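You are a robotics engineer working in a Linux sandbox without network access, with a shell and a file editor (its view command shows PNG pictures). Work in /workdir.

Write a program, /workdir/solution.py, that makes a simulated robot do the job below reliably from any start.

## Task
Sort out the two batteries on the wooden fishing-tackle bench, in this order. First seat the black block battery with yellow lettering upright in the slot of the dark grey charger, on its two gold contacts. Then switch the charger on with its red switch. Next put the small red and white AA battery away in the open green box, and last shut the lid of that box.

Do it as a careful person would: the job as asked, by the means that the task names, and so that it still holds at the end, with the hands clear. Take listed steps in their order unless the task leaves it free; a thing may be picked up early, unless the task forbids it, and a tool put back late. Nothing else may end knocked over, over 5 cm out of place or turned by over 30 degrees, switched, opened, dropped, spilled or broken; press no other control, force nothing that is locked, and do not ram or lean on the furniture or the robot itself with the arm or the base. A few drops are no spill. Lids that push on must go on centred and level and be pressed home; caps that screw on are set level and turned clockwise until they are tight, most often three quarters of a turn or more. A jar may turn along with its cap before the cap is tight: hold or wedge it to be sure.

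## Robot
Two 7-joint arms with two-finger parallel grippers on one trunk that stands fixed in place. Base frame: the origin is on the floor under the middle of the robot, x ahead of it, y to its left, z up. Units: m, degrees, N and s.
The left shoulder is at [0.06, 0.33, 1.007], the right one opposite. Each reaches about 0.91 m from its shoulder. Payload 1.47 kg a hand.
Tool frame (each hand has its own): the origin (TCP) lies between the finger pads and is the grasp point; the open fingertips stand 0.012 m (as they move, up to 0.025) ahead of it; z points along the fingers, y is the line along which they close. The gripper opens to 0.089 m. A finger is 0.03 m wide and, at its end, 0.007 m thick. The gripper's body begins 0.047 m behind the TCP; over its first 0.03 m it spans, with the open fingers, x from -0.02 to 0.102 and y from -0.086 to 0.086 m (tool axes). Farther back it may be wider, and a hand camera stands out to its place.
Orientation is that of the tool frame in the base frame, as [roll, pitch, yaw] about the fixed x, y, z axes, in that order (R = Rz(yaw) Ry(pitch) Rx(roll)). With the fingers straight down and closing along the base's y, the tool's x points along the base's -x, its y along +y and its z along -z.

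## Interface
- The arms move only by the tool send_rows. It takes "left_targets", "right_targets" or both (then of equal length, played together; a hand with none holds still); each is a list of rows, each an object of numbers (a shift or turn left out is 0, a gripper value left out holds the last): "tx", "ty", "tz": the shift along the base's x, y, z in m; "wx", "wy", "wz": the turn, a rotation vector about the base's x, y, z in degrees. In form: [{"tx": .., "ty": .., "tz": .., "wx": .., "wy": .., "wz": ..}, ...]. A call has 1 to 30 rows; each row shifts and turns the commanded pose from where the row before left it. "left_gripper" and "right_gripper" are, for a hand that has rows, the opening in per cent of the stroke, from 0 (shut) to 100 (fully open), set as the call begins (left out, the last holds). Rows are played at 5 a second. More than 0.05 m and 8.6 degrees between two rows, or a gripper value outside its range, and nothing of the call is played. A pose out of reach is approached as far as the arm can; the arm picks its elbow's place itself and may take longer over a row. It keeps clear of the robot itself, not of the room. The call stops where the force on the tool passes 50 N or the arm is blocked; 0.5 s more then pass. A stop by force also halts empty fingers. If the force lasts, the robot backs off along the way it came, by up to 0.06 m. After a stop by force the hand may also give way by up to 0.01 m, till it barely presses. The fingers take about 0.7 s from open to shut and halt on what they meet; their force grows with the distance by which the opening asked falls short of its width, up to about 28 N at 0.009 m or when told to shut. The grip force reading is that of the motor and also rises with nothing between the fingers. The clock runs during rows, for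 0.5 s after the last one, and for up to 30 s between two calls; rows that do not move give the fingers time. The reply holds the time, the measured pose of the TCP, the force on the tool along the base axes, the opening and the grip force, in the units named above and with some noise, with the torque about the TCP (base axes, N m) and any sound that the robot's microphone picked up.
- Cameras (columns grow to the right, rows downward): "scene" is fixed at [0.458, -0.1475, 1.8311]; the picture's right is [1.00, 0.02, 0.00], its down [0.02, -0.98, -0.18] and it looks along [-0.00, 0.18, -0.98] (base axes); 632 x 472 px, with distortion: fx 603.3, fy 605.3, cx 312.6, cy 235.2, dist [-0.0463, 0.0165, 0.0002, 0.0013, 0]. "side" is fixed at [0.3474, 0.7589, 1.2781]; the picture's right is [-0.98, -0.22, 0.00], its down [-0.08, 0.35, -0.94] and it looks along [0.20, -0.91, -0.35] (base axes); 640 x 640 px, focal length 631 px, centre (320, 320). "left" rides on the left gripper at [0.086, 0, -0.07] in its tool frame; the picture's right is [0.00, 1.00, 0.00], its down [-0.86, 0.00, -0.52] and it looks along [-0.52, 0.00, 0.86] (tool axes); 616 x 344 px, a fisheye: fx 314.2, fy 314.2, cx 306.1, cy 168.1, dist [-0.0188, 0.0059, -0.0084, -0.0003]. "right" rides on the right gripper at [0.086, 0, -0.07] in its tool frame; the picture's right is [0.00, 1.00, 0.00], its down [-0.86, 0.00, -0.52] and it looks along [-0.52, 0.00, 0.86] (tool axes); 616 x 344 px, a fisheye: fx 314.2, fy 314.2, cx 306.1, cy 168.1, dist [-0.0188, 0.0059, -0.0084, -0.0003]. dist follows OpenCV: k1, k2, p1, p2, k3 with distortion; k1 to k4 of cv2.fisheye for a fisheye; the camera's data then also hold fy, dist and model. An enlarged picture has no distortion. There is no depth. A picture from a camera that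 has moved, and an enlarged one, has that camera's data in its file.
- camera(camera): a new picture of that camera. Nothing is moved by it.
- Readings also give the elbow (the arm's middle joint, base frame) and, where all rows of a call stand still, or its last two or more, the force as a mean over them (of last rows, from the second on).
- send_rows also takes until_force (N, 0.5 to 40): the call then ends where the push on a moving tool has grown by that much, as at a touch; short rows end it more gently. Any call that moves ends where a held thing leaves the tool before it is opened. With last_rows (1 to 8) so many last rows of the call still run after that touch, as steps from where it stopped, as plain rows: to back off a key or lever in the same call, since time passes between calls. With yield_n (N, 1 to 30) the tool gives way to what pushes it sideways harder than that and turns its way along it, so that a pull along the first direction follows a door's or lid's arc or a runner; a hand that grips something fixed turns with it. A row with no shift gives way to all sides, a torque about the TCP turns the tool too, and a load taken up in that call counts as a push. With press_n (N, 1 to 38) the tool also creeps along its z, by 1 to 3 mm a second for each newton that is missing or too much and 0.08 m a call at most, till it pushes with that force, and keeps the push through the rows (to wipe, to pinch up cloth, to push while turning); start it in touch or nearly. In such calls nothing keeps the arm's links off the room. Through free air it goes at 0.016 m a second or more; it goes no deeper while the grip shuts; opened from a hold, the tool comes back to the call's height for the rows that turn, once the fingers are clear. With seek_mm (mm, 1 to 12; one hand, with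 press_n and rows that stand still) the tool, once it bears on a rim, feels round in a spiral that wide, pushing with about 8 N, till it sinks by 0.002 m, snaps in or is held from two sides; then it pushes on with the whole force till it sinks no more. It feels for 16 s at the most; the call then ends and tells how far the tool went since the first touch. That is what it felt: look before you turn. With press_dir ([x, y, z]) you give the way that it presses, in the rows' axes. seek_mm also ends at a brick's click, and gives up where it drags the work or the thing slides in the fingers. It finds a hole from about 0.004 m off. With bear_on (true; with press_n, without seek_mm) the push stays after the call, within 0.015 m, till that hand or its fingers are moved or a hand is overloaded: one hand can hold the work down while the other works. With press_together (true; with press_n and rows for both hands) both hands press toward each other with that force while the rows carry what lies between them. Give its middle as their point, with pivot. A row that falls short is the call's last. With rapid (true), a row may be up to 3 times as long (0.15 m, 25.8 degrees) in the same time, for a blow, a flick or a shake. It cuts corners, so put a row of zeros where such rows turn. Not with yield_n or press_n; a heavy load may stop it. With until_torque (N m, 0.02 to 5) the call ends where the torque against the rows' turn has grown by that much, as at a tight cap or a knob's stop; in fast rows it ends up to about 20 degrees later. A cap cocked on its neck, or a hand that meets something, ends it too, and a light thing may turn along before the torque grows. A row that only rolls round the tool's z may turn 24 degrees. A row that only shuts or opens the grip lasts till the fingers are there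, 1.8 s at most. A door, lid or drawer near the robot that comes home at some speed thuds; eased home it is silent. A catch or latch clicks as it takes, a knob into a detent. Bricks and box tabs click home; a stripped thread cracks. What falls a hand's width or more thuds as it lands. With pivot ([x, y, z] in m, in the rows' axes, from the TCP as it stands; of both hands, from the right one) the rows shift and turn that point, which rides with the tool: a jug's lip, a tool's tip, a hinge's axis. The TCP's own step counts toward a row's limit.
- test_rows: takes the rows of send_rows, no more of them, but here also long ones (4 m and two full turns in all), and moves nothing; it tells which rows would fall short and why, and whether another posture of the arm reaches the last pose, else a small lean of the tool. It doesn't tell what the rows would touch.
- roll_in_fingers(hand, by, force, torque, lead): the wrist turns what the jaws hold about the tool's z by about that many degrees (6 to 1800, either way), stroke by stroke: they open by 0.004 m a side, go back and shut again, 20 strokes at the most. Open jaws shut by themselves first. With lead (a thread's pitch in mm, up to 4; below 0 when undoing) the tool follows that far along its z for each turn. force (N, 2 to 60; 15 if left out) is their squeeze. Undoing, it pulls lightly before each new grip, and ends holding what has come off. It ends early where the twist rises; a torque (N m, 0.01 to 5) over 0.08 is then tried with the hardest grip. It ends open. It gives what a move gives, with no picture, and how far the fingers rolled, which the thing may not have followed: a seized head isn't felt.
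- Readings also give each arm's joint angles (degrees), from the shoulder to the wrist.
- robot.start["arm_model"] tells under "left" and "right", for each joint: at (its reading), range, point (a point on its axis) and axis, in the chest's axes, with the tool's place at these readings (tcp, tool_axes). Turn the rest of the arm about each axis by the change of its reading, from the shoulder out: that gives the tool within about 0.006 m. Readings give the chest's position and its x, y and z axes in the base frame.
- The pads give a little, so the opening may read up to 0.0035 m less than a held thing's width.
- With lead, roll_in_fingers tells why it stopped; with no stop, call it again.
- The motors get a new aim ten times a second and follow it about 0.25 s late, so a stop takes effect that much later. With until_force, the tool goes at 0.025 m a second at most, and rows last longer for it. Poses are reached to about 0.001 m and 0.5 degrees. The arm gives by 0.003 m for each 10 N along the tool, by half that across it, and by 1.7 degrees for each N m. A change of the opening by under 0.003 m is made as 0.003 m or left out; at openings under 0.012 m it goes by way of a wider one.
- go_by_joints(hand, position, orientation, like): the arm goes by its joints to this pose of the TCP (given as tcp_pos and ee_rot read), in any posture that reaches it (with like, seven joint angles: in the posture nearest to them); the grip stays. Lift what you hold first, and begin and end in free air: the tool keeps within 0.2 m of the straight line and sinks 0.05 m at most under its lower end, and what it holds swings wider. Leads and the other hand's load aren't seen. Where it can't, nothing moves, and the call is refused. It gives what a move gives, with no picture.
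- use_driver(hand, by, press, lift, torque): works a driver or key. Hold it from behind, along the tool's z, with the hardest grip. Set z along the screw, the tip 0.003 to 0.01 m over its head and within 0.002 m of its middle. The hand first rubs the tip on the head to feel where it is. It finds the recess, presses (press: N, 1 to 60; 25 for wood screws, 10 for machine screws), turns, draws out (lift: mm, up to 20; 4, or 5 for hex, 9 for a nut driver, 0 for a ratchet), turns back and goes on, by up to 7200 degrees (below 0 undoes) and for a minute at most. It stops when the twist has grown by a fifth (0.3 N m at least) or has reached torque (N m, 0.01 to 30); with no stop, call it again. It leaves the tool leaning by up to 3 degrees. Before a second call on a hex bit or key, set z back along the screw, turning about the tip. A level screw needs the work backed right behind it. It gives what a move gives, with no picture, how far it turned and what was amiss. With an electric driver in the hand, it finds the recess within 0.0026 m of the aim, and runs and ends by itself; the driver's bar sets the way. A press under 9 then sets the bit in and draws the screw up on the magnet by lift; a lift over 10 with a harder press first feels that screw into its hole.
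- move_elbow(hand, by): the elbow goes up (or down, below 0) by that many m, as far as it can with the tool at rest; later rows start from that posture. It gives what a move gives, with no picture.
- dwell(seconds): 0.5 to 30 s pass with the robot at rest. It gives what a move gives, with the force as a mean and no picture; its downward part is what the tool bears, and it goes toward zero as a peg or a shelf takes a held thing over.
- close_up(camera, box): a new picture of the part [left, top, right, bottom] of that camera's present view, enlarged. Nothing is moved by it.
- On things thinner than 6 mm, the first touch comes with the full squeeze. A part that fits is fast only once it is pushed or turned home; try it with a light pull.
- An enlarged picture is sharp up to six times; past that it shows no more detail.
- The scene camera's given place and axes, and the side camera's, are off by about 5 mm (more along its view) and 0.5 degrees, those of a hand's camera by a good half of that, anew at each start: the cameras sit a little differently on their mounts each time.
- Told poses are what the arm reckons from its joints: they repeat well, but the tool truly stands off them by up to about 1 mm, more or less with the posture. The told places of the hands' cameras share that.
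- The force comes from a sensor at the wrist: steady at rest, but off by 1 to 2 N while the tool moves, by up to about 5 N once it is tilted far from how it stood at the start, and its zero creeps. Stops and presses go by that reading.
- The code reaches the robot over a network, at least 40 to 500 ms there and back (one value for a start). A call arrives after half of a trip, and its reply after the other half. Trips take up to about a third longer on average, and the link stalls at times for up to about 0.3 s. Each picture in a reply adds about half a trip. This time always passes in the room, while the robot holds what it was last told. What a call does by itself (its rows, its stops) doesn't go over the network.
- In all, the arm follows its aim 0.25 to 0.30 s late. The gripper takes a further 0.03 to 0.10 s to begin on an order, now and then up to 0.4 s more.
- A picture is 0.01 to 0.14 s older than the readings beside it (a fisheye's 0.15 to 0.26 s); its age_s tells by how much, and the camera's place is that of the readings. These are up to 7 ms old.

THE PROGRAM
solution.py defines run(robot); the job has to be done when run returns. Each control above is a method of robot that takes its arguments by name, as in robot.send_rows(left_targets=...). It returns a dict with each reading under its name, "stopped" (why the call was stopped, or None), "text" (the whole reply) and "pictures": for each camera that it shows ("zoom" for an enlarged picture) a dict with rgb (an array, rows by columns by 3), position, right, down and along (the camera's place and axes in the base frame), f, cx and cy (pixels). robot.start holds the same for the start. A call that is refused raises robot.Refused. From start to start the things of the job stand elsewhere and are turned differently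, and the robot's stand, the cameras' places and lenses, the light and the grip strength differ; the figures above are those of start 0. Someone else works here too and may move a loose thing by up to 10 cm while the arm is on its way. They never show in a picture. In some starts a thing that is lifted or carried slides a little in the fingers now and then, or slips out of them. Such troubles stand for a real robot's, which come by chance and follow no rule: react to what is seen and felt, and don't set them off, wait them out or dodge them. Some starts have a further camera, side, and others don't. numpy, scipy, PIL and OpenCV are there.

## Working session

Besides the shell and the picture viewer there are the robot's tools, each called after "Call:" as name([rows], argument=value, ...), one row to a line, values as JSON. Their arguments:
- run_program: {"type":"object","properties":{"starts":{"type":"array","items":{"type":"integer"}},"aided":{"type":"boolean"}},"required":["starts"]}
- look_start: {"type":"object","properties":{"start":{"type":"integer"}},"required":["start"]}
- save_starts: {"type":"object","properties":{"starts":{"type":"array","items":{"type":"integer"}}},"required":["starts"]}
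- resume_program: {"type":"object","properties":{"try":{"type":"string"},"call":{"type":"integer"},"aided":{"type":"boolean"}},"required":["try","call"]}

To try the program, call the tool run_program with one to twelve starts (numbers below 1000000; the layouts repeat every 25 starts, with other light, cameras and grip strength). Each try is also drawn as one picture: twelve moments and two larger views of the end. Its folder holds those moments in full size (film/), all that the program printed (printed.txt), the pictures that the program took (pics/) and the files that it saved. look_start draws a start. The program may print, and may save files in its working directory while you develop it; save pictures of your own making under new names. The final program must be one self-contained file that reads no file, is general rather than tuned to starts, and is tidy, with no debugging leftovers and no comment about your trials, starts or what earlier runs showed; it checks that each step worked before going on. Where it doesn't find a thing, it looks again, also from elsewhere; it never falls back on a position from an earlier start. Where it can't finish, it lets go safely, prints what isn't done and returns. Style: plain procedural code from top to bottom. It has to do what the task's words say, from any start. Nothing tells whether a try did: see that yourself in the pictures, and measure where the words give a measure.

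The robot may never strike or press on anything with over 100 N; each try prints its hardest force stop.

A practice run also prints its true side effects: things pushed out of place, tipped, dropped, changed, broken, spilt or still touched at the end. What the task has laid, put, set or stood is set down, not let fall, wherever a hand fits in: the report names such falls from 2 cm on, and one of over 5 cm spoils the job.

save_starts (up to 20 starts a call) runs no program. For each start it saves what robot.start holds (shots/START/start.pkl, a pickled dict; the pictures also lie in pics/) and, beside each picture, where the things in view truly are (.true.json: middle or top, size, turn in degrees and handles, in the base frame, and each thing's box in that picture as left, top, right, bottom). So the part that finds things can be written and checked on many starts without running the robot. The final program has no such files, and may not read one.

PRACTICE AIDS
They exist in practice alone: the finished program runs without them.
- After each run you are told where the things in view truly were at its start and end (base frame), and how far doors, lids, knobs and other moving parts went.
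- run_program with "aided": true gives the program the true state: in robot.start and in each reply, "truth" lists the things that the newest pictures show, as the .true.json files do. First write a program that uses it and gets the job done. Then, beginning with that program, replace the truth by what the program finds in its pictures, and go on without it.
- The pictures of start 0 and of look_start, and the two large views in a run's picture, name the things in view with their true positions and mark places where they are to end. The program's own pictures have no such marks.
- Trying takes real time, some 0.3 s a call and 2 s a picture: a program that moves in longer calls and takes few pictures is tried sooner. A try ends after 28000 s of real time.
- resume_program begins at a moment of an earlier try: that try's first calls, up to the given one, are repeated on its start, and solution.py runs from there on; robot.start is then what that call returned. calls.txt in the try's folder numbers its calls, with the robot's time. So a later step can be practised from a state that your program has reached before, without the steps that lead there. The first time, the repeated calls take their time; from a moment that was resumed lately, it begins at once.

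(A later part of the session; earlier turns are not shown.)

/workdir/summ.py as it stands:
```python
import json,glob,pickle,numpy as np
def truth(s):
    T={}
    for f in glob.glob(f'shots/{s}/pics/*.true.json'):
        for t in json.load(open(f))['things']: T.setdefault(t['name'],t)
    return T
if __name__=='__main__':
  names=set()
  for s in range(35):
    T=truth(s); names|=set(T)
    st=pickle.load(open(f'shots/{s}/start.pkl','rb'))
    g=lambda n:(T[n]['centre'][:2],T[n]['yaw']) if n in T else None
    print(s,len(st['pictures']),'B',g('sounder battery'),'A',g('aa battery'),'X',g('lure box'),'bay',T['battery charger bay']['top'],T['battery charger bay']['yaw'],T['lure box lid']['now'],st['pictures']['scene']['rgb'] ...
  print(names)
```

View /workdir/pics/m.png

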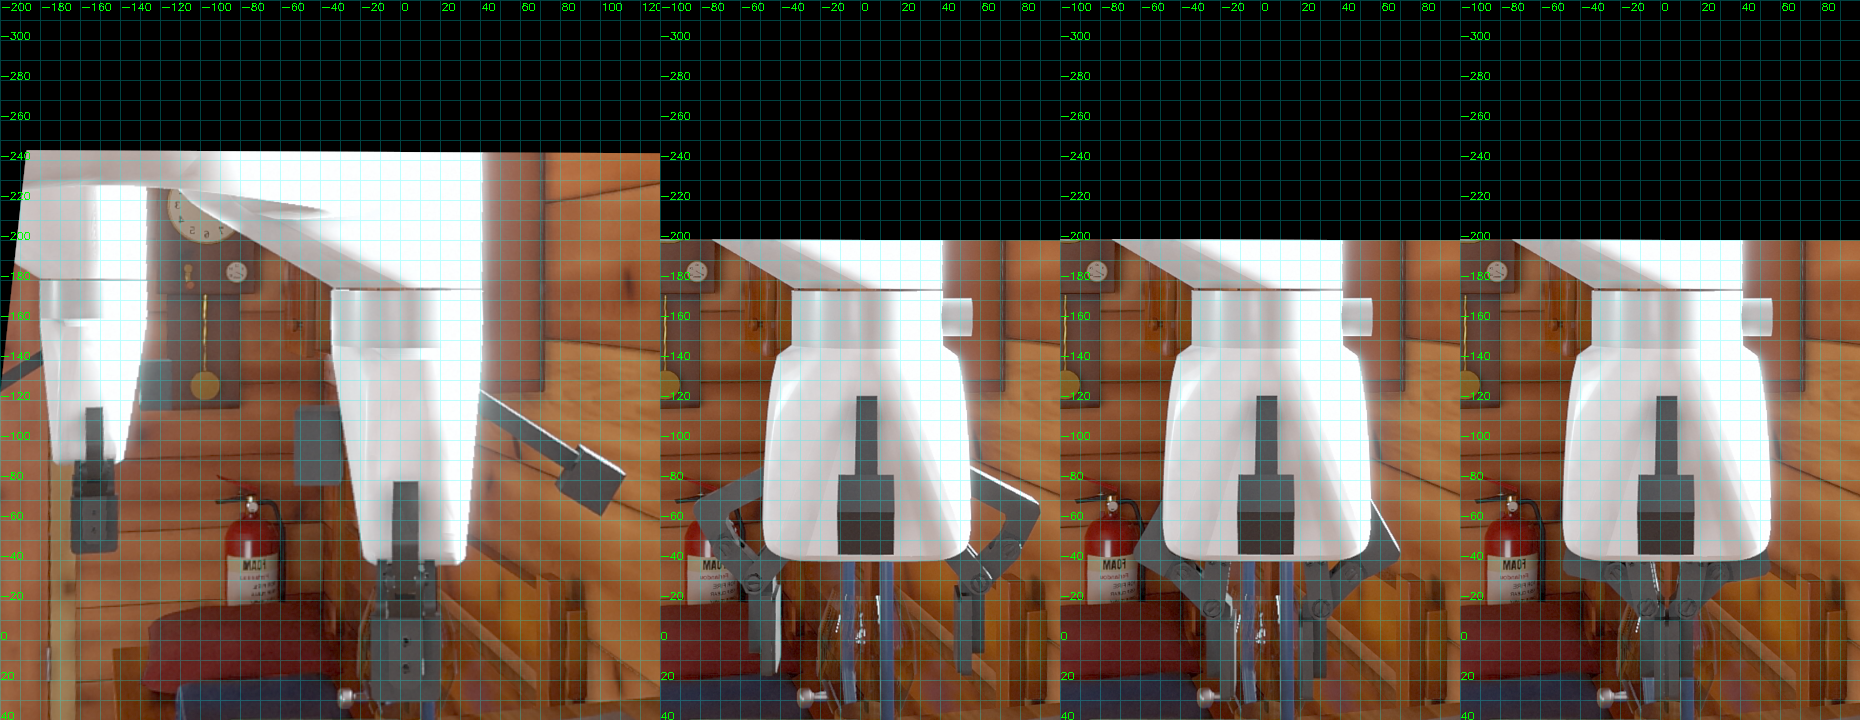

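View /workdir/pics/m2.png

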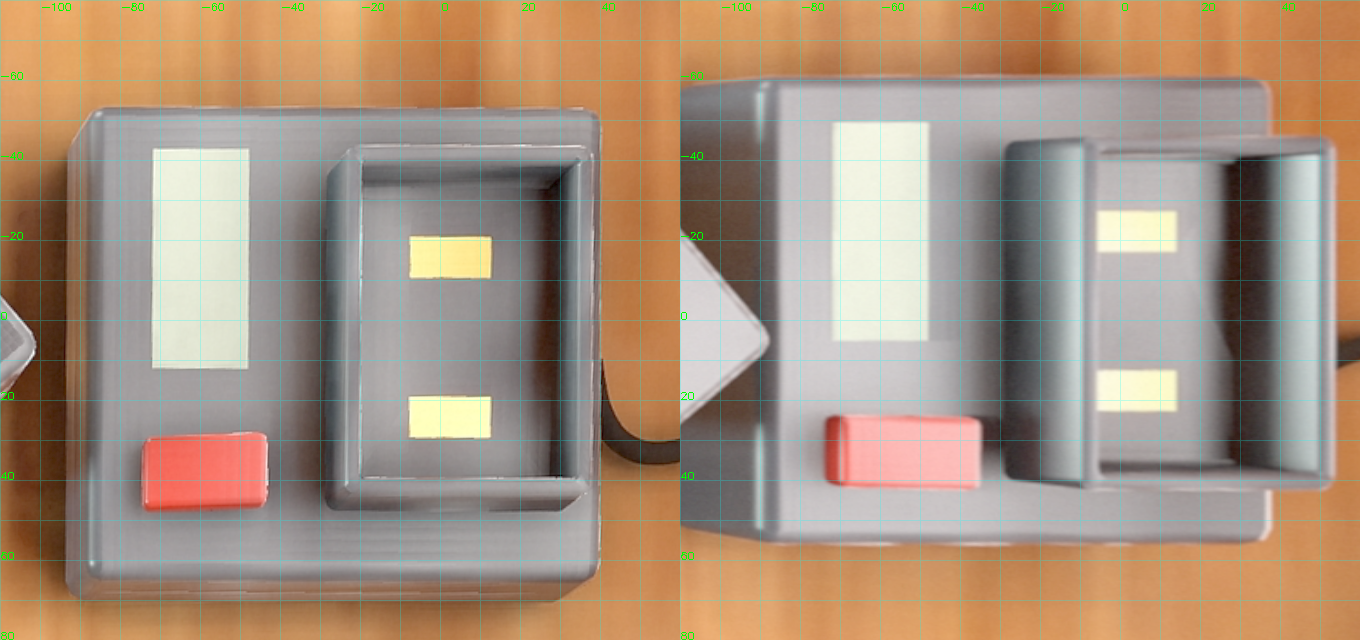

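```bash
cd /workdir; cat > col.py <<'E'
import numpy as np,cv2,pickle
from summ import truth
def project(c,P):
    q=(np.asarray(P)-c['position'])@np.array([c['right'],c['down'],c['along']]).T
    x,y=q[...,0]/q[...,2],q[...,1]/q[...,2]; r2=x*x+y*y; k=c.get('dist')
    if c.get('model')=='fisheye':
        r=np.sqrt(r2)+1e-9; t=np.arctan(r); s=t*(1+k[0]*t**2+k[1]*t**4+k[2]*t**6+k[3]*t**8)/r; x,y=x*s,y*s
    elif k is not None:
        s=1+k[0]*r2+k[1]*r2**2; x,y=x*s,y*s
    return np.stack([c['cx']+c['f']*x,c['cy']+c.get('fy',c['f'])*y],-1)
if __name__=='__main__':
  for cam in ['scene','left','right']:
    D={}
    for s in range(35):
        T=truth(s); c=pickle.load(open(f'shots/{s}/start.pkl','rb'))['pictures'][cam]
        im=cv2.GaussianBlur(c['rgb'].astype(np.float32),(0,0),1.0)
        def at(P):
            u,v=project(c,P).round().astype(int)
            if 0<=u<im.shape[1] and 0<=v<im.shape[0]: return im[v,u]
        b=np.array(T['battery charger bay']['top'])
        pts=dict(block=np.add(T['sounder battery']['centre'],[0,0,.02]),box=np.add(T['lure box']['centre'],[0,0,.0]),lid=T['lure box lid']['centre'],aa=T['aa battery']['centre'],sw=b+[-.062,-.035,.006],disp=b+[-.062,.02,0],wood=b+[-.36,-.16,-.032],wood2=b+[-.0,.13,-.032],wood3=b+[-.33,.42,-.032],lant=b+[-.13,-.53,.26])
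        for n,P in pts.items():
            v=at(np.array(P))
            if v is not None: D.setdefault(n,[]).append(v)
    for n,v in D.items():
        v=np.array(v); l=np.log(v+6); a=l[:,0]-l[:,1]; b=l[:,1]-l[:,2]
        p=lambda x:np.percentile(x,[3,20,50,80,97]).round(2)
        print(cam,n.ljust(6),len(v),'a',p(a),'b',p(b),'G',p(v[:,1]).round())
E
python col.py
```

```text
scene block  35 a [-0.03 -0.01  0.03  0.06  0.11] b [-0.15 -0.12 -0.08 -0.05 -0.01] G [32. 41. 50. 58. 65.]
scene box    35 a [-0.14 -0.11 -0.06 -0.01  0.04] b [0.12 0.18 0.23 0.27 0.3 ] G [29. 38. 47. 57. 73.]
scene lid    35 a [-0.21 -0.14 -0.07 -0.03  0.02] b [0.13 0.21 0.27 0.32 0.36] G [ 39.  52.  62.  91. 119.]
scene aa     35 a [0.34 0.52 0.92 1.21 1.69] b [-0.01  0.07  0.22  0.42  0.62] G [ 15.  28.  48.  71. 119.]
scene sw     35 a [0.89 1.05 1.21 1.35 1.52] b [-0.03  0.02  0.07  0.15  0.25] G [16. 27. 33. 41. 49.]
scene disp   35 a [-0.13 -0.1  -0.06 -0.02  0.04] b [-0.    0.03  0.07  0.1   0.15] G [ 80.  96. 119. 147. 180.]
scene wood   35 a [-0.07  0.43  0.5   0.55  0.59] b [0.02 0.5  0.67 0.72 0.77] G [ 52.  66.  80.  95. 111.]
scene wood2  35 a [0.56 0.6  0.65 0.7  0.74] b [0.62 0.69 0.78 0.85 0.87] G [32. 40. 50. 62. 73.]
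scene wood3  32 a [-0.01  0.43  0.48  0.53  0.56] b [-0.    0.52  0.59  0.63  0.67] G [ 65.  71.  91. 114. 152.]
scene lant   15 a [-0.49 -0.46 -0.31 -0.12  0.04] b [-0.51 -0.48 -0.44 -0.21 -0.04] G [ 40.  46.  90. 146. 175.]
left block  35 a [-0.04 -0.01  0.02  0.07  0.11] b [-0.14 -0.1  -0.06 -0.01  0.01] G [ 50.  63.  88. 105. 126.]
left box    35 a [-0.15 -0.07 -0.01  0.04  0.09] b [-0.02  0.25  0.3   0.37  0.45] G [18. 31. 49. 59. 79.]
left lid    35 a [-0.18 -0.12 -0.02  0.06  0.18] b [0.12 0.27 0.31 0.36 0.43] G [ 45.  53.  64.  79. 101.]
left aa     35 a [0.23 0.47 0.77 1.16 1.49] b [-0.    0.03  0.07  0.13  0.3 ] G [ 20.  33.  73. 116. 170.]
left sw     35 a [0.45 0.54 0.6  0.71 0.81] b [-0.09 -0.06 -0.02  0.03  0.05] G [ 66.  77.  84.  96. 108.]
left disp   35 a [-0.12 -0.08 -0.06 -0.01  0.03] b [-0.    0.02  0.06  0.09  0.13] G [ 75. 114. 128. 142. 155.]
left wood   35 a [0.43 0.47 0.54 0.59 0.64] b [0.6  0.65 0.7  0.76 0.81] G [ 53.  63.  79.  87. 107.]
left wood2  35 a [0.57 0.65 0.68 0.73 0.79] b [0.64 0.75 0.81 0.89 0.93] G [38. 42. 51. 56. 61.]
left wood3  35 a [0.4  0.44 0.51 0.55 0.59] b [0.57 0.6  0.64 0.69 0.73] G [ 69.  85.  94. 109. 132.]
left lant   17 a [-0.37 -0.2  -0.01  0.17  0.56] b [-0.56 -0.38 -0.27 -0.15  0.35] G [  1.  22.  74. 100. 128.]
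right block  35 a [-0.09 -0.03  0.01  0.05  0.11] b [-0.12 -0.1  -0.05  0.04  0.16] G [ 55.  75.  82. 104. 125.]
right box    35 a [-0.15 -0.1  -0.02  0.03  0.07] b [0.07 0.1  0.17 0.2  0.31] G [33. 39. 47. 66. 74.]
right lid    35 a [-0.23 -0.13 -0.06  0.05  0.19] b [0.09 0.22 0.28 0.34 0.42] G [ 38.  50.  69.  87. 137.]
right aa     35 a [0.32 0.65 0.87 1.21 2.02] b [-0.    0.04  0.08  0.19  0.45] G [  7.  27.  53.  96. 165.]
right sw     35 a [-0.12 -0.05  0.01  0.12  0.59] b [-0.05 -0.03  0.02  0.06  0.11] G [ 25.  33.  64.  83. 116.]
right disp   35 a [-0.09 -0.06 -0.02  0.04  0.12] b [-0.02  0.02  0.04  0.1   0.13] G [ 21.  31.  78. 134. 165.]
right wood   35 a [-0.12  0.49  0.52  0.58  0.65] b [0.31 0.64 0.69 0.74 0.78] G [ 48.  61.  78.  97. 114.]
right wood2  35 a [0.49 0.61 0.66 0.7  0.72] b [0.61 0.71 0.76 0.82 0.9 ] G [40. 45. 53. 62. 78.]
right wood3  9 a [0.41 0.46 0.48 0.54 0.56] b [0.56 0.6  0.61 0.66 0.72] G [ 62.  67.  85. 119. 129.]
right lant   3 a [-0.18 -0.09  0.07  0.09  0.11] b [-0.44 -0.27  0.03  0.04  0.05] G [20. 23. 29. 40. 46.]
```

```bash
mkdir -p /workdir/src; cd /workdir; cat > src/1_shapes.py <<'E'
"""Seat the block battery in the charger, switch it on, put the AA cell in the box, shut the lid.

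Every thing is a set of rounded boxes. The same boxes are fitted to the pictures, tell what hides
what, and keep the hands clear. A pose is a 4x4 matrix; a thing's origin is the middle of its
underside (the charger's lies under the middle of its slot).
"""
import itertools

import cv2
import numpy as np
from scipy import ndimage
from scipy.spatial.transform import Rotation

BENCH = 0.8
AREA = ((0.34, 0.95), (-0.45, 0.5))
BLOCK_SIZE = np.array([0.07, 0.045, 0.05])
CELL_SIZE = np.array([0.05, 0.0142, 0.0142])
SLOT_FLOOR, SLOT_RIM = 0.032, 0.048
ROCKER = np.array([-0.062, -0.035, 0.035])
BOX_FLOOR = 0.004
HINGE = np.array([0.0, 0.062, 0.058])
LID_LENGTH, LID_THICKNESS, LID_OPEN = 0.124, 0.008, 100.0
HANDS = ("left", "right")


# ---------------------------------------------------------------- geometry

def frame(position=(0, 0, 0), turn=(0, 0, 0)):
    """Poses from positions and rotation vectors in degrees; both may be arrays."""
    position, turn = np.broadcast_arrays(np.asarray(position, float), np.asarray(turn, float))
    pose = np.zeros(position.shape[:-1] + (4, 4))
    rotation = Rotation.from_rotvec(np.radians(turn).reshape(-1, 3)).as_matrix()
    pose[..., :3, :3] = rotation.reshape(position.shape[:-1] + (3, 3))
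    pose[..., :3, 3] = position
    pose[..., 3, 3] = 1
    return pose


def carry_points(pose, points):
    return np.asarray(points) @ np.swapaxes(pose[..., :3, :3], -1, -2) + pose[..., None, :3, 3]


def point_of(pose, point):
    return pose[..., :3, :3] @ np.asarray(point, float) + pose[..., :3, 3]


def shifted(pose, by):
    return frame(by) @ pose


def turn_between(a, b):
    """The rotation vector, in degrees about the base axes, that takes a to b."""
    return Rotation.from_matrix(b[..., :3, :3] @ np.swapaxes(a[..., :3, :3], -1, -2)).as_rotvec(degrees=True)


def gap(a, b):
    return np.linalg.norm(a[..., :3, 3] - b[..., :3, 3], axis=-1)


def part(middle, size, colour=None, rounding=0.0, within=np.eye(4)):
    return {"pose": within @ frame(middle), "half": np.asarray(size) / 2, "colour": colour, "rounding": rounding}


def placed(parts, pose):
    return [dict(p, pose=pose @ p["pose"]) for p in parts]


def lid_frame(angle):
    """The lid in the box's frame: it reaches from the hinge along -y, with its outside towards +z."""
    return frame(HINGE, (-angle, 0, 0))


def shape(name, lid=LID_OPEN):
    """The parts of a thing in its own frame. Those without a colour are not fitted to pictures."""
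    if name == "block":
        return [part((0, 0, BLOCK_SIZE[2] / 2), BLOCK_SIZE, "grey", 0.003)]
    if name == "cell":
        return [part((0, 0, CELL_SIZE[2] / 2), CELL_SIZE, "cell", 0.006)]
    if name == "charger":
        return [part((-0.025, 0, 0.015), (0.13, 0.12, 0.03), "casing", 0.003),
                part((0, 0, 0.039), (0.061, 0.086, 0.018), "slot"),
                part(ROCKER, (0.03, 0.018, 0.008), "red", 0.002),
                part((-0.062, 0.02, 0.0305), (0.024, 0.055, 0.0002), "display"),
                part((0, 0.02, 0.0315), (0.02, 0.01, 0.0002), "gold"),
                part((0, -0.02, 0.0315), (0.02, 0.01, 0.0002), "gold")]
    if name == "box":
        top = lid_frame(lid)
        return [part((0, 0, 0.025), (0.12, 0.12, 0.05), "green", 0.002),
                part((0, -LID_LENGTH / 2, -LID_THICKNESS / 2), (0.124, LID_LENGTH, LID_THICKNESS), "green", 0.002, top),
                part((0, -0.097, 0.026), (0.021, 0.021, 0.014), "gold", 0.006, top)]
    return [part((0, 0, 0.18), (0.17, 0.17, 0.36), None, 0.08)]


def fingertip(width):
    """How far the fingertips stand ahead of the TCP at this opening."""
    return -0.03 + np.sqrt(0.055 ** 2 - (width / 2 - 0.009) ** 2)


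def hand_shape(width):
    tip = fingertip(width)
    parts = [part((0, 0, -0.07), (0.054, 0.104, 0.048)), part((0, 0, -0.135), (0.076, 0.104, 0.09)),
             part((-0.044, 0, -0.102), (0.026, 0.04, 0.042)), part((0.06, 0, -0.108), (0.05, 0.012, 0.04)),
             part((0.091, 0, -0.079), (0.036, 0.026, 0.04))]
    for side in (-1, 1):
        for out, back, size in ((0.0035, 0.006, (0.03, 0.007, 0.012)), (0.0065, 0.026, (0.032, 0.013, 0.03)),
                                (0.012, 0.049, (0.026, 0.03, 0.022)), (0.025, 0.075, (0.016, 0.046, 0.036))):
            parts.append(part((0, side * (width / 2 + out), tip - back), size))
    return parts
E
cat > src/2_see.py <<'E'


# ---------------------------------------------------------------- seeing

def project(picture, points):
    """Pixel columns and rows of points in the base frame."""
    local = (points - picture["position"]) @ np.array([picture["right"], picture["down"], picture["along"]]).T
    depth = np.maximum(local[..., 2], 1e-4)
    x, y = local[..., 0] / depth, local[..., 1] / depth
    radius = np.hypot(x, y) + 1e-9
    k = picture.get("dist")
    if picture.get("model") == "fisheye":
        angle = np.arctan(radius)
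        scale = angle * np.polyval([k[3], k[2], k[1], k[0], 1], angle ** 2) / radius
    elif k is not None:
        scale = np.polyval([k[4], k[1], k[0], 1], np.minimum(radius, 1.5) ** 2)
    else:
        scale = 1.0
    return picture["cx"] + picture["f"] * x * scale, picture["cy"] + picture.get("fy", picture["f"]) * y * scale


def in_frame(picture, points):
    u, v = project(picture, points)
    rows, columns = picture["rgb"].shape[:2]
    return (u > 1) & (u < columns - 2) & (v > 1) & (v < rows - 2)


def sample(image, picture, points):
    u, v = project(picture, np.atleast_2d(points))
    u, v = np.atleast_2d(u).astype(np.float32), np.atleast_2d(v).astype(np.float32)
    return cv2.remap(image, u, v, cv2.INTER_LINEAR, borderMode=cv2.BORDER_REPLICATE).reshape(points.shape[:-1])


def ramp(value, zero, one):
    return np.clip((value - zero) / (one - zero), 0, 1)


def colour_maps(rgb):
    """For each colour, how much each pixel looks like it, from ratios that shading leaves alone."""
    r, g, b = np.moveaxis(np.log(cv2.GaussianBlur(rgb.astype(np.float32), (0, 0), 0.8) + 6), -1, 0)
    warm, yellow = r - g, g - b
    red = ramp(warm - yellow, 0.15, 0.5)
    cool = ramp(yellow + 0.3 * warm, 0.7, 0.25)
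    green = ramp(warm, 0.45, 0.15) * ramp(yellow - warm, 0.03, 0.17) * ramp(yellow, 0.75, 0.55)
    grey = cool * (1 - green) * (1 - red)
    white = cool * ramp(g, np.log(90), np.log(150))
    return {"grey": grey, "casing": cool, "green": green, "red": red, "cell": np.maximum(red, white),
            "display": ramp(warm, 0.35, 0.15) * ramp(yellow - warm, -0.04, 0.1),
            "gold": ramp(yellow - warm, 0.2, 0.45) * ramp(yellow, 0.3, 0.55),
            "blue": ramp(yellow, -0.15, -0.3) * ramp(warm, 0.0, -0.15),
            "wood": ramp(warm, 0.25, 0.38) * ramp(yellow, 0.3, 0.45), "light": g}


def colour_map(picture, colour, blur=0.0):
    if "maps" not in picture:
        picture["maps"] = colour_maps(picture["rgb"])
    key = (colour, round(2 * blur))
    if key not in picture["maps"]:
        plain = picture["maps"][colour].astype(np.float32)
        picture["maps"][key] = cv2.GaussianBlur(plain, (0, 0), key[1] / 2) if key[1] else plain
    return picture["maps"][key]


def ray_depth(eye, points, box, grow=0.0):
    """Where the ray through each point enters the box, as a share of the point's distance (inf: never)."""
    inverse = np.linalg.inv(box["pose"])
    start = point_of(inverse, eye)
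    way = carry_points(inverse, points) - start + 1e-12
    a, b = (-box["half"] - grow - start) / way, (box["half"] + grow - start) / way
    enter, leave = np.minimum(a, b).max(-1), np.maximum(a, b).min(-1)
    return np.where((enter < leave) & (enter > 0), enter, np.inf)


def silhouette(eye, box):
    """Points on the outline of a rounded box as seen from the eye, their outward normals and lengths."""
    inner = np.maximum(box["half"] - box["rounding"], 1e-4)
    local_eye = point_of(np.linalg.inv(box["pose"]), eye)
    axis, first, second, along = (g.ravel() for g in np.meshgrid(range(3), (-1, 1), (-1, 1), np.linspace(-0.9, 0.9, 8)))
    unit = np.eye(3)
    edge, one, two = unit[axis], first[:, None] * unit[(axis + 1) % 3], second[:, None] * unit[(axis + 2) % 3]
    points = (along[:, None] * edge + one + two) * inner
    view = local_eye - points
    keep = (np.sum(view * one, 1) > 0) != (np.sum(view * two, 1) > 0)
    normals = np.cross(edge, view / np.linalg.norm(view, axis=1, keepdims=True))
    foreshortening = np.linalg.norm(normals, axis=1) + 1e-9
    normals *= (np.sign(np.sum(normals * (one + two), 1)) / foreshortening)[:, None]
    points = carry_points(box["pose"], points + box["rounding"] * normals)
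    return points[keep], (normals @ box["pose"][:3, :3].T)[keep], (box["half"][axis] * foreshortening)[keep]


LOOKS_LIKE = {"grey": ("grey", "casing", "slot"), "casing": ("grey", "slot"), "green": ("green",),
              "cell": ("red", "display")}
SHARE = {"grey": 1, "cell": 1, "green": 3, "casing": 2, "red": 1, "display": 1, "gold": 0.7}


def outline(picture, parts, pose, others, band):
    """Pairs of points just inside and outside each part's outline, weighted where they can be told apart."""
    eye, own, pairs = picture["position"], placed(parts, pose), []
    for box in own:
        if box["colour"] not in SHARE:
            continue
        points, normals, lengths = silhouette(eye, box)
        inside, outside = points - min(band, np.median(box["half"])) * normals, points + band * normals
        seen = in_frame(picture, inside) & in_frame(picture, outside)
        for other in others + picture.get("hand", []):
            alike = other["colour"] in LOOKS_LIKE.get(box["colour"], ())
            for side in (inside, outside):
                seen &= ray_depth(eye, side, other, 0.003) > (1e6 if alike else 1)
        for other in own:
            if other is not box and other["colour"] in LOOKS_LIKE.get(box["colour"], ()):
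                seen &= np.isinf(ray_depth(eye, outside, other))
            elif other is not box and other["colour"] == "green":
                seen &= ray_depth(eye, inside, other) > 1
        weights = SHARE[box["colour"]] * lengths / lengths.sum()
        pairs.append((box["colour"], inside[seen], outside[seen], weights[seen], weights.sum()))
    return pairs


def contrast(picture, pairs, moves, blur):
    """For each rigid move of the outline, how well it parts its colours from the rest (0 to 1)."""
    total = np.zeros(len(moves))
    for colour, inside, outside, weights, _ in pairs:
        if len(weights):
            image = colour_map(picture, colour, blur)
            step = sample(image, picture, carry_points(moves, inside)) - sample(image, picture, carry_points(moves, outside))
            total += step @ weights
    return total / max(sum(p[3].sum() for p in pairs), 0.45 * sum(p[4] for p in pairs))


def pixel_size(picture, pose):
    return np.linalg.norm(pose[:3, 3] - picture["position"]) / picture["f"]


def match(picture, parts, pose, others):
    band = max(0.003, 2 * pixel_size(picture, pose))
    return contrast(picture, outline(picture, parts, pose, others, band), np.eye(4)[None], 0)[0]


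def refine(picture, parts, pose, others, reach=0.004, free=(1, 1, 0, 0, 0, 1)):
    """Shift and turn the pose, in ever finer steps, onto the outline in the picture. Gives pose and match."""
    random = np.random.default_rng(0)
    pixel = pixel_size(picture, pose)
    lever = np.linalg.norm(parts[0]["half"])
    while reach > max(0.0002, 0.2 * pixel):
        band = max(reach, 1.2 * pixel, 0.0008)
        pairs = outline(picture, parts, pose, others, band)
        centre = frame(point_of(pose, parts[0]["pose"][:3, 3]))
        mean, spread = np.zeros(6), reach * np.array(free) * np.repeat([1, np.degrees(0.7 / lever)], 3)
        for scale in (1, 0.6, 0.4):
            trials = mean + scale * spread * random.standard_normal((250, 6))
            moves = centre @ frame(trials[:, :3], trials[:, 3:]) @ np.linalg.inv(centre)
            mean = trials[np.argsort(-contrast(picture, pairs, moves, 0.6 * band / pixel))[:15]].mean(0)
        pose = centre @ frame(mean[:3], mean[3:]) @ np.linalg.inv(centre) @ pose
        reach *= 0.55
    return pose, match(picture, parts, pose, others)


def bench_grid(height, step=0.004):
    x, y = np.meshgrid(np.arange(*AREA[0], step), np.arange(*AREA[1], step), indexing="ij")
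    return np.stack([x, y, np.full_like(x, BENCH + height)], -1)


def patches(picture, colour, height, radius, others, count):
    """The places on the bench where a patch of about this radius stands out most in this colour."""
    grid = bench_grid(height)
    image = sample(colour_map(picture, colour), picture, grid) * in_frame(picture, grid)
    for other in others + picture.get("hand", []):
        alike = other["colour"] in LOOKS_LIKE.get(colour, ())
        image *= ray_depth(picture["position"], grid.reshape(-1, 3), other, 0.003).reshape(image.shape) > (1e6 if alike else 1)
    blur = 0.7 * radius / 0.004
    response = ndimage.gaussian_filter(image, blur) - ndimage.gaussian_filter(image, 2 * blur)
    peaks = (response == ndimage.maximum_filter(response, int(3 * blur) | 1)) & (response > 0.02)
    return grid[peaks][np.argsort(-response[peaks])[:count], :2]


# colour, height and radius of the patch that gives a thing away; how far off it may lie; the turns to try
SEARCH = {"charger": ("casing", 0.03, 0.06, 0.04, range(0, 360, 10)),
          "box": ("green", 0.05, 0.06, 0.07, range(0, 360, 10)),
          "block": ("grey", 0.03, 0.03, 0.025, range(0, 180, 15)),
          "cell": ("red", 0.007, 0.012, 0.016, range(0, 180, 15))}


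def search(picture, name, parts, others, rests):
    """The best pose of a thing anywhere on the bench, lying in any of these ways, and its match."""
    colour, height, radius, spread, yaws = SEARCH[name]
    steps = np.linspace(-spread, spread, 13)
    moves = frame([(x, y, 0) for x in steps for y in steps])
    band = max(steps[1] - steps[0], 0.004)
    guesses = []
    for spot in patches(picture, colour, height, radius, others, 4):
        for yaw, rest in itertools.product(yaws, rests):
            pose = frame((*spot, BENCH), (0, 0, yaw)) @ rest
            pose[:2, 3] += spot - point_of(pose, parts[0]["pose"][:3, 3])[:2]
            pairs = outline(picture, parts, pose, others, band)
            scores = contrast(picture, pairs, moves, 0.5 * band / pixel_size(picture, pose))
            guesses.append((scores.max(), moves[scores.argmax()] @ pose))
    guesses.sort(key=lambda guess: -guess[0])
    fits = [refine(picture, parts, pose, others, 0.7 * band) for _, pose in guesses[:5]]
    return max(fits, key=lambda fit: fit[1], default=(None, 0.0))
E
cat > tsee.py <<'E'
import sys,pickle,time
exec(open('src/1_shapes.py').read()+open('src/2_see.py').read())
from summ import truth
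def tpose(T):
    o={}
    for n,k in [('block','sounder battery'),('cell','aa battery'),('box','lure box')]:
        if k in T: o[n]=frame((*T[k]['centre'][:2],T[k]['foot_top_z'][0]),(0,0,T[k]['yaw']))
    if 'battery charger bay' in T:
        b=T['battery charger bay']; o['charger']=frame((*b['top'][:2],0.8),(0,0,b['yaw']+90))
    return o
def err(n,p,t):
    m=180 if n in('block','cell') else 360
    d=(np.degrees(np.arctan2(p[1,0],p[0,0])-np.arctan2(t[1,0],t[0,0]))+m/2)%m-m/2
    e=(p[:3,3]-t[:3,3])*1000
    return f'{e[0]:+5.1f} {e[1]:+5.1f} {d:+5.1f}'
if __name__=='__main__':
  cam=sys.argv[1]
  for s in range(int(sys.argv[2]),int(sys.argv[3])):
    st=pickle.load(open(f'shots/{s}/start.pkl','rb')); pic=st['pictures'][cam]; T=tpose(truth(s)); others=[]; line=''; t0=time.time()
    if cam in HANDS:
        P=np.eye(4); P[:3,3]=st[cam+'_tcp_pos']; P[:3,:3]=Rotation.from_euler('xyz',st[cam+'_ee_rot'],degrees=True).as_matrix(); pic['hand']=placed(hand_shape(0.0887),P)
    for n in ['charger','box','block','cell']:
        p,sc=search(pic,n,shape(n),others,[np.eye(4)])
        if p is None: line+=f' {n} none'; continue
        line+=f' | {n} {sc:.2f} {err(n,p,T[n])}'
        if sc>0.45: others+=placed(shape(n),p)
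    print(s,line,f'{time.time()-t0:.1f}s',flush=True)
E
export OMP_NUM_THREADS=1 OPENBLAS_NUM_THREADS=1; python tsee.py scene 0 18 > o1 & python tsee.py scene 18 35 > o2; wait; cat o1 o2
```

```text
0  | charger 0.91  +2.5  -3.6  -0.5 | box 0.87  -0.5  -1.2  +0.2 | block 0.86  +2.4  -3.3  +0.1 | cell 0.87  +1.9  -2.7  +2.5 1.9s
1  | charger 0.92  +6.7  +2.0  -0.7 | box 0.77  +4.2  +3.5  +0.1 | block 0.84  +5.5  +3.0  +0.3 | cell 0.73  +5.0  +3.4  +0.6 2.0s
2  | charger 0.80  -8.0  +6.2  -0.7 | box 0.88  -5.2  +5.6  -0.6 | block 0.87  -6.0  +6.5  -1.3 | cell 0.98  -5.7  +4.1  -1.1 1.9s
3  | charger 0.85  -0.7  -2.3  +0.4 | box 0.87  +0.0  -3.2  +0.1 | block 0.84  -0.4  -3.9  +0.6 | cell 0.76 -12.6  -7.1  -1.6 1.9s
4  | charger 0.88  -4.3  -0.8  -0.0 | box 0.88  -4.7  +2.4  -0.6 | block 0.91  -4.1  +1.2  -0.4 | cell 0.99  -1.5  -1.1  -0.5 2.0s
5  | charger 0.85  +5.1 +12.7  -0.3 | box 0.88  +4.4 +11.9  -0.2 | block 0.92  +5.0 +12.2  +0.6 | cell 0.93  +2.9 +12.7  -1.4 2.0s
6  | charger 0.84  +4.1  +0.2  -0.6 | box 0.80  -1.1  -0.4  +1.5 | block 0.88  +3.1  +2.3  -1.8 | cell 0.96  +0.4  +4.1  +1.0 2.0s
7  | charger 0.76  -5.3  -3.8  -1.1 | box 0.69  -7.1 -11.9  +0.3 | block 0.87  -8.5  -3.6  +2.2 | cell 0.96  -4.1  +0.9  +0.1 1.9s
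8  | charger 0.90  -5.6  -0.3  -0.3 | box 0.91  -5.9  +1.3  +0.4 | block 0.89  -4.8  +1.1  -0.7 | cell 0.96  -4.4  -0.6  +0.9 2.0s
9  | charger 0.82  +1.7  +0.2  +0.1 | box 0.81  +2.6  +1.3  -1.3 | block 0.82  +2.3  +1.4  +0.8 | cell 0.84  +2.0  +0.5  +0.6 2.0s
10  | charger 0.91  +0.3  +6.8  +0.5 | box 0.89  -0.0  +7.0  -0.0 | block 0.91  +0.3  +6.7  -1.0 | cell 0.97  +0.9  +5.9  +0.0 1.9s
11  | charger 0.85  +5.8  -0.7  -0.4 | box 0.94  +5.4  -1.5  -0.3 | block 0.72  +6.2  -0.8  +0.1 | cell 0.88  +4.6  +0.2  +2.6 1.9s
12  | charger 0.79  +5.9  -5.8  -0.5 | box 0.93  +3.3  -9.7  -0.0 | block 0.91  +6.4  -8.6  +0.2 | cell 0.86  +6.0  -5.8  +3.4 1.7s
13  | charger 0.73 -12.9  -2.5  -1.2 | box 0.83 -15.1  -4.0  -1.0 | block 0.80 -14.2  -3.1  -0.3 | cell 0.91 -10.5  -1.3  -0.1 1.9s
14  | charger 0.58 +13.4  +2.1  +1.1 | box 0.68 +12.5  +4.3  -2.6 | block 0.63 +13.3  +2.2  -0.6 | cell 0.93 +15.5  +3.6  +1.6 1.6s
15  | charger 0.84  -2.8  -2.5  +0.1 | box 0.81  -5.2  -0.9  +0.2 | block 0.83  -3.1  -0.2  -1.4 | cell 0.81  -3.3  -1.4  -0.9 1.8s
16  | charger 0.85  +3.5  -7.9  +0.2 | box 0.86  +6.3 -11.1  +1.7 | block 0.81  +5.1 -10.4  -1.6 | cell 0.85  +2.4  -8.9  +0.2 2.0s
17  | charger 0.85  +7.0  +6.4  -0.0 | box 0.83  +9.1  +2.8  +0.1 | block 0.95  +7.3  +4.6  +1.2 | cell 0.88  +4.6  +4.4  -0.8 1.9s
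18  | charger 0.82  +8.3  +9.9  +0.3 | box 0.86  +8.7  +6.9  -0.5 | block 0.86  +7.2  +8.2  +0.5 | cell 0.82  +7.6  +7.6  +0.8 1.8s
19  | charger 0.91  +0.5  -2.4  +0.2 | box 0.87  +1.6  -2.7  +1.1 | block 0.97  +1.6  -3.4  +1.3 | cell 0.94  +1.6  -3.8  -1.5 2.0s
20  | charger 0.89 -10.7  +3.3  -0.4 | box 0.87  -7.4  +6.7  +0.3 | block 0.98  -8.9  +5.7  -0.2 | cell 0.90  -8.5  +3.6  -3.4 2.0s
21  | charger 0.80  -2.2  +9.4  -0.4 | box 0.83  -2.4 +11.2  -1.6 | block 0.68  -2.4 +10.1  +1.1 | cell 0.84  +2.1 +11.0  -0.9 2.0s
22  | charger 0.82  +1.5  +2.7  -0.8 | box 0.82  -3.3  +6.5  -2.0 | block 0.89  +0.3  +5.3  -1.4 | cell 0.91  +3.7  +8.3  -0.7 2.0s
23  | charger 0.85  +6.7  -2.3  -0.5 | box 0.79  +2.9  +1.6  -2.0 | block 0.85  +4.5  +0.7  -0.7 | cell 0.95  +7.8  -0.1  -0.3 1.9s
24  | charger 0.82  -1.8  +0.7  +0.3 | box 0.84  -2.2  +1.7  +0.3 | block 0.87  -1.4  +0.8  +0.6 | cell 0.84  -1.0  -0.5  +6.5 2.0s
25  | charger 0.87  -6.5  +0.9  -0.3 | box 0.85  -7.6  +3.1  +0.5 | block 0.88  -6.0  +1.7  +0.4 | cell 0.86  -6.2  +2.0  +2.1 1.9s
26  | charger 0.84  -6.5  +3.8  -0.6 | box 0.84  -8.2  +5.0  -0.1 | block 0.92  -6.2  +4.6  -0.6 | cell 0.84  -8.1  +5.3  -0.8 1.9s
27  | charger 0.84  -9.1  -2.2  -0.2 | box 0.87  -9.2  -0.8  +0.4 | block 0.83  -8.8  -1.8  -0.9 | cell 0.91  -6.8  -2.5  -4.7 2.1s
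28  | charger 0.81  -1.5  +7.5  -0.1 | box 0.88  +0.8  +7.1  +0.0 | block 0.78  +0.1  +5.8  -1.7 | cell 0.80  -5.7  +6.8  +8.0 2.1s
29  | charger 0.87  -1.1  -3.6  -0.8 | box 0.86  -5.5  +0.2  -1.4 | block 0.96  -2.2  -2.4  -1.4 | cell 0.98  +0.1  +0.2  +0.2 2.1s
30  | charger 0.90  -4.4  +5.3  -0.5 | box 0.78  -4.7 +11.7  -1.2 | block 0.95  -4.2  +8.6  +0.0 | cell 0.86  -2.5  +7.5  +2.2 2.0s
31  | charger 0.89  -9.5  +2.8  +0.1 | box 0.64  -6.4  +2.6  -0.6 | block 0.86  -7.9  +2.9  -2.5 | cell 0.87  -6.8  +1.8  +2.0 2.0s
32  | charger 0.83  +8.3  +3.1  -0.5 | box 0.76  +9.7  +8.5  +0.3 | block 0.97  +8.5  +5.3  -1.9 | cell 0.97 +11.1  +4.1  +2.4 1.8s
33  | charger 0.87  -1.6  -4.0  +0.0 | box 0.90  -1.8  -2.6  +1.0 | block 0.85  -0.5  -3.4  -2.5 | cell 0.89  +0.8  -3.9  +1.3 2.0s
34  | charger 0.86 -14.8  +0.3  +0.1 | box 0.92 -14.0  -2.7  -0.1 | block 0.78 -14.9  -1.0  +2.0 | cell 0.84 -17.2  -2.2  -1.0 2.1s
```

```bash
cd /workdir; export OMP_NUM_THREADS=1 OPENBLAS_NUM_THREADS=1; python tsee.py left 0 13 > o1 & python tsee.py right 8 20 > o2; wait; cat o1 o2
cat > tl.py <<'E'
from tsee import *
L=[]
for s in [0,3,5,7,14,17]:
    st=pickle.load(open(f'shots/{s}/start.pkl','rb'))
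    row=[]
    for cam in ['scene','right']:
        p=st['pictures'][cam]; m=colour_map(p,'blue'); im=p['rgb'].copy(); im[m>0.5]=(0,255,255)
        row.append(cv2.resize(im,(int(im.shape[1]*300/im.shape[0]),300)))
    L.append(np.hstack(row))
cv2.imwrite('pics/m.png',np.vstack([np.hstack(L[i:i+2]) for i in (0,2,4)])[:,:,::-1])
E
python tl.py
```

```text
0  | charger 0.76  +3.3  +1.0  -0.3 | box 0.73  +2.9  +5.1  -0.5 | block 0.85  +4.4  +1.2  +1.4 | cell 0.80  +5.8  +0.5  +1.7 3.1s
1  | charger 0.83 -10.9  -1.0  -0.3 | box 0.82  -8.0  +4.1  -0.6 | block 0.92 -10.3  +1.4  -2.3 | cell 0.88  -2.7  +0.9  -0.6 2.9s
2  | charger 0.71  +1.7  +4.1  +0.1 | box 0.73  +3.7  +4.2  +0.2 | block 0.88  +4.3  +5.2  -2.0 | cell 0.85  +2.9  +2.6  -2.6 2.8s
3  | charger 0.74  +4.9  +1.4  -0.4 | box 0.81  +4.1  +0.4  -1.0 | block 0.90  +5.7  +0.0  -0.9 | cell 0.90  +5.6  +1.4  -0.9 2.9s
4  | charger 0.76  -0.9  +2.6  +0.1 | box 0.82  +0.2  +1.8  -1.0 | block 0.93  +0.3  +1.9  +0.3 | cell 0.84  -1.1  +0.9  -1.7 2.9s
5  | charger 0.62  -1.4  -3.4  -0.6 | box 0.69  -4.1  -0.8  -0.8 | block 0.86  -0.6  -3.3  -1.1 | cell 0.85  +1.0  -0.1  +2.5 2.7s
6  | charger 0.69  -0.7  -0.4  +0.1 | box 0.74  +0.9  -0.6  -0.1 | block 0.80  +1.8  -2.1  -3.1 | cell 0.89  +2.8  -2.9  +2.5 2.9s
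7  | charger 0.72  -1.9  -1.6  -0.8 | box 0.82  -1.7  -1.6  -0.5 | block 0.80  +0.7  -0.8  -0.9 | cell 0.91  +1.7  +3.6  -0.2 2.9s
8  | charger 0.74  -7.9  -1.7  -0.7 | box 0.71  -2.4  -0.0  +1.7 | block 0.92  -1.2  +2.9  +0.7 | cell 0.91  -0.7  -2.2  +0.1 2.8s
9  | charger 0.70  -5.6  -2.8  -0.3 | box 0.79  -2.4  -2.2  -0.4 | block 0.75  -3.7  -2.3  +1.7 | cell 0.96  -0.2  -2.0  -1.5 2.8s
10  | charger 0.86  -4.1  +2.1  +0.0 | box 0.88  -2.5  +3.3  -1.1 | block 0.96  -1.7  +1.4  -1.8 | cell 0.93  +0.4  +3.2  -0.6 2.8s
11  | charger 0.82  -1.4  -4.6  -0.1 | box 0.83  +0.0  -1.7  -2.4 | block 0.86  +0.4  -0.7  -2.4 | cell 0.91  +3.3  -4.2  -1.7 2.8s
12  | charger 0.79  +6.0  -3.6  +0.0 | box 0.90  +3.6  -5.1  +0.3 | block 0.79  +9.1  -3.9  -7.2 | cell 0.97  +8.8  -1.8  +2.5 2.6s
8  | charger 0.21 +23.0 -322.7 +87.5 | box 0.60  -0.8  +8.3  -0.3 | block 0.89  +2.2  +3.3  +0.1 | cell 0.90  +4.7 +11.0  +2.4 2.4s
9  | charger 0.24 -176.6 -537.5 -115.1 | box 0.78  +1.5  -0.7  +1.5 | block 0.79  +0.5  -1.0  +1.3 | cell 0.97  +3.4  -1.6  +1.4 2.8s
10  | charger 0.22 -178.5 -342.7 +83.5 | box 0.77  -2.2  -1.4  +0.9 | block 0.43 +113.1 +168.0 +30.7 | cell 0.98  +7.9  +2.9  +2.3 2.7s
11  | charger 0.76  -6.3  -5.4  -0.7 | box 0.43  -2.4  -4.6  +1.8 | block 0.75  -0.5  -1.8  -0.8 | cell 0.89  -2.1  -4.0  +1.8 2.5s
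12  | charger 0.18 -219.0 -270.7 -167.4 | box 0.87  -3.1  -1.1  +0.9 | block 0.89  -1.4  -1.1  -0.8 | cell 0.94  -0.6  -0.1  +7.6 2.5s
13  | charger 0.26 -333.6 -329.2 +159.0 | box 0.68  +1.6  +2.1  +1.6 | block 0.72  +0.1  -2.0  -0.9 | cell 0.94  +5.7  -5.0  +2.9 2.6s
14  | charger 0.22 -314.2 -358.3 +163.2 | box 0.55  -4.3  +3.4  +1.3 | block 0.69  -5.1  -2.6  +0.0 | cell 0.90  -5.3  -1.7  -1.1 2.5s
15  | charger 0.22  +4.9 -353.2 -179.8 | box 0.89  +1.3  +0.4  -0.2 | block 0.89  +3.2  +1.7  -1.8 | cell 0.76  +2.5  +1.8  +0.3 2.5s
16  | charger 0.33 -194.7 -509.7 +162.5 | box 0.69  -3.6  +0.9  -0.9 | block 0.53 +236.0 -217.2 -81.0 | cell 0.99  +1.6  +6.6  +3.1 2.6s
17  | charger 0.21 -317.9 -374.3 +130.6 | box 0.79  -4.6  +2.2  +1.4 | block 0.92  -4.6  -1.3  -0.9 | cell 0.99  -1.8  -2.4  +5.4 2.7s
18  | charger 0.21 -334.9 -364.5 +153.1 | box 0.67 +140.7 -71.3 -179.6 | block 0.79  +5.2  +5.3  -0.8 | cell 0.86  +8.0  +4.7  -0.6 2.5s
19  | charger 0.20 -29.1  -0.6 -174.9 | box 0.97  -2.8  -2.0  -0.2 | block 0.70 +156.2 +14.1 +38.7 | cell 0.85  -1.2  +1.6  -0.5 2.3s
```

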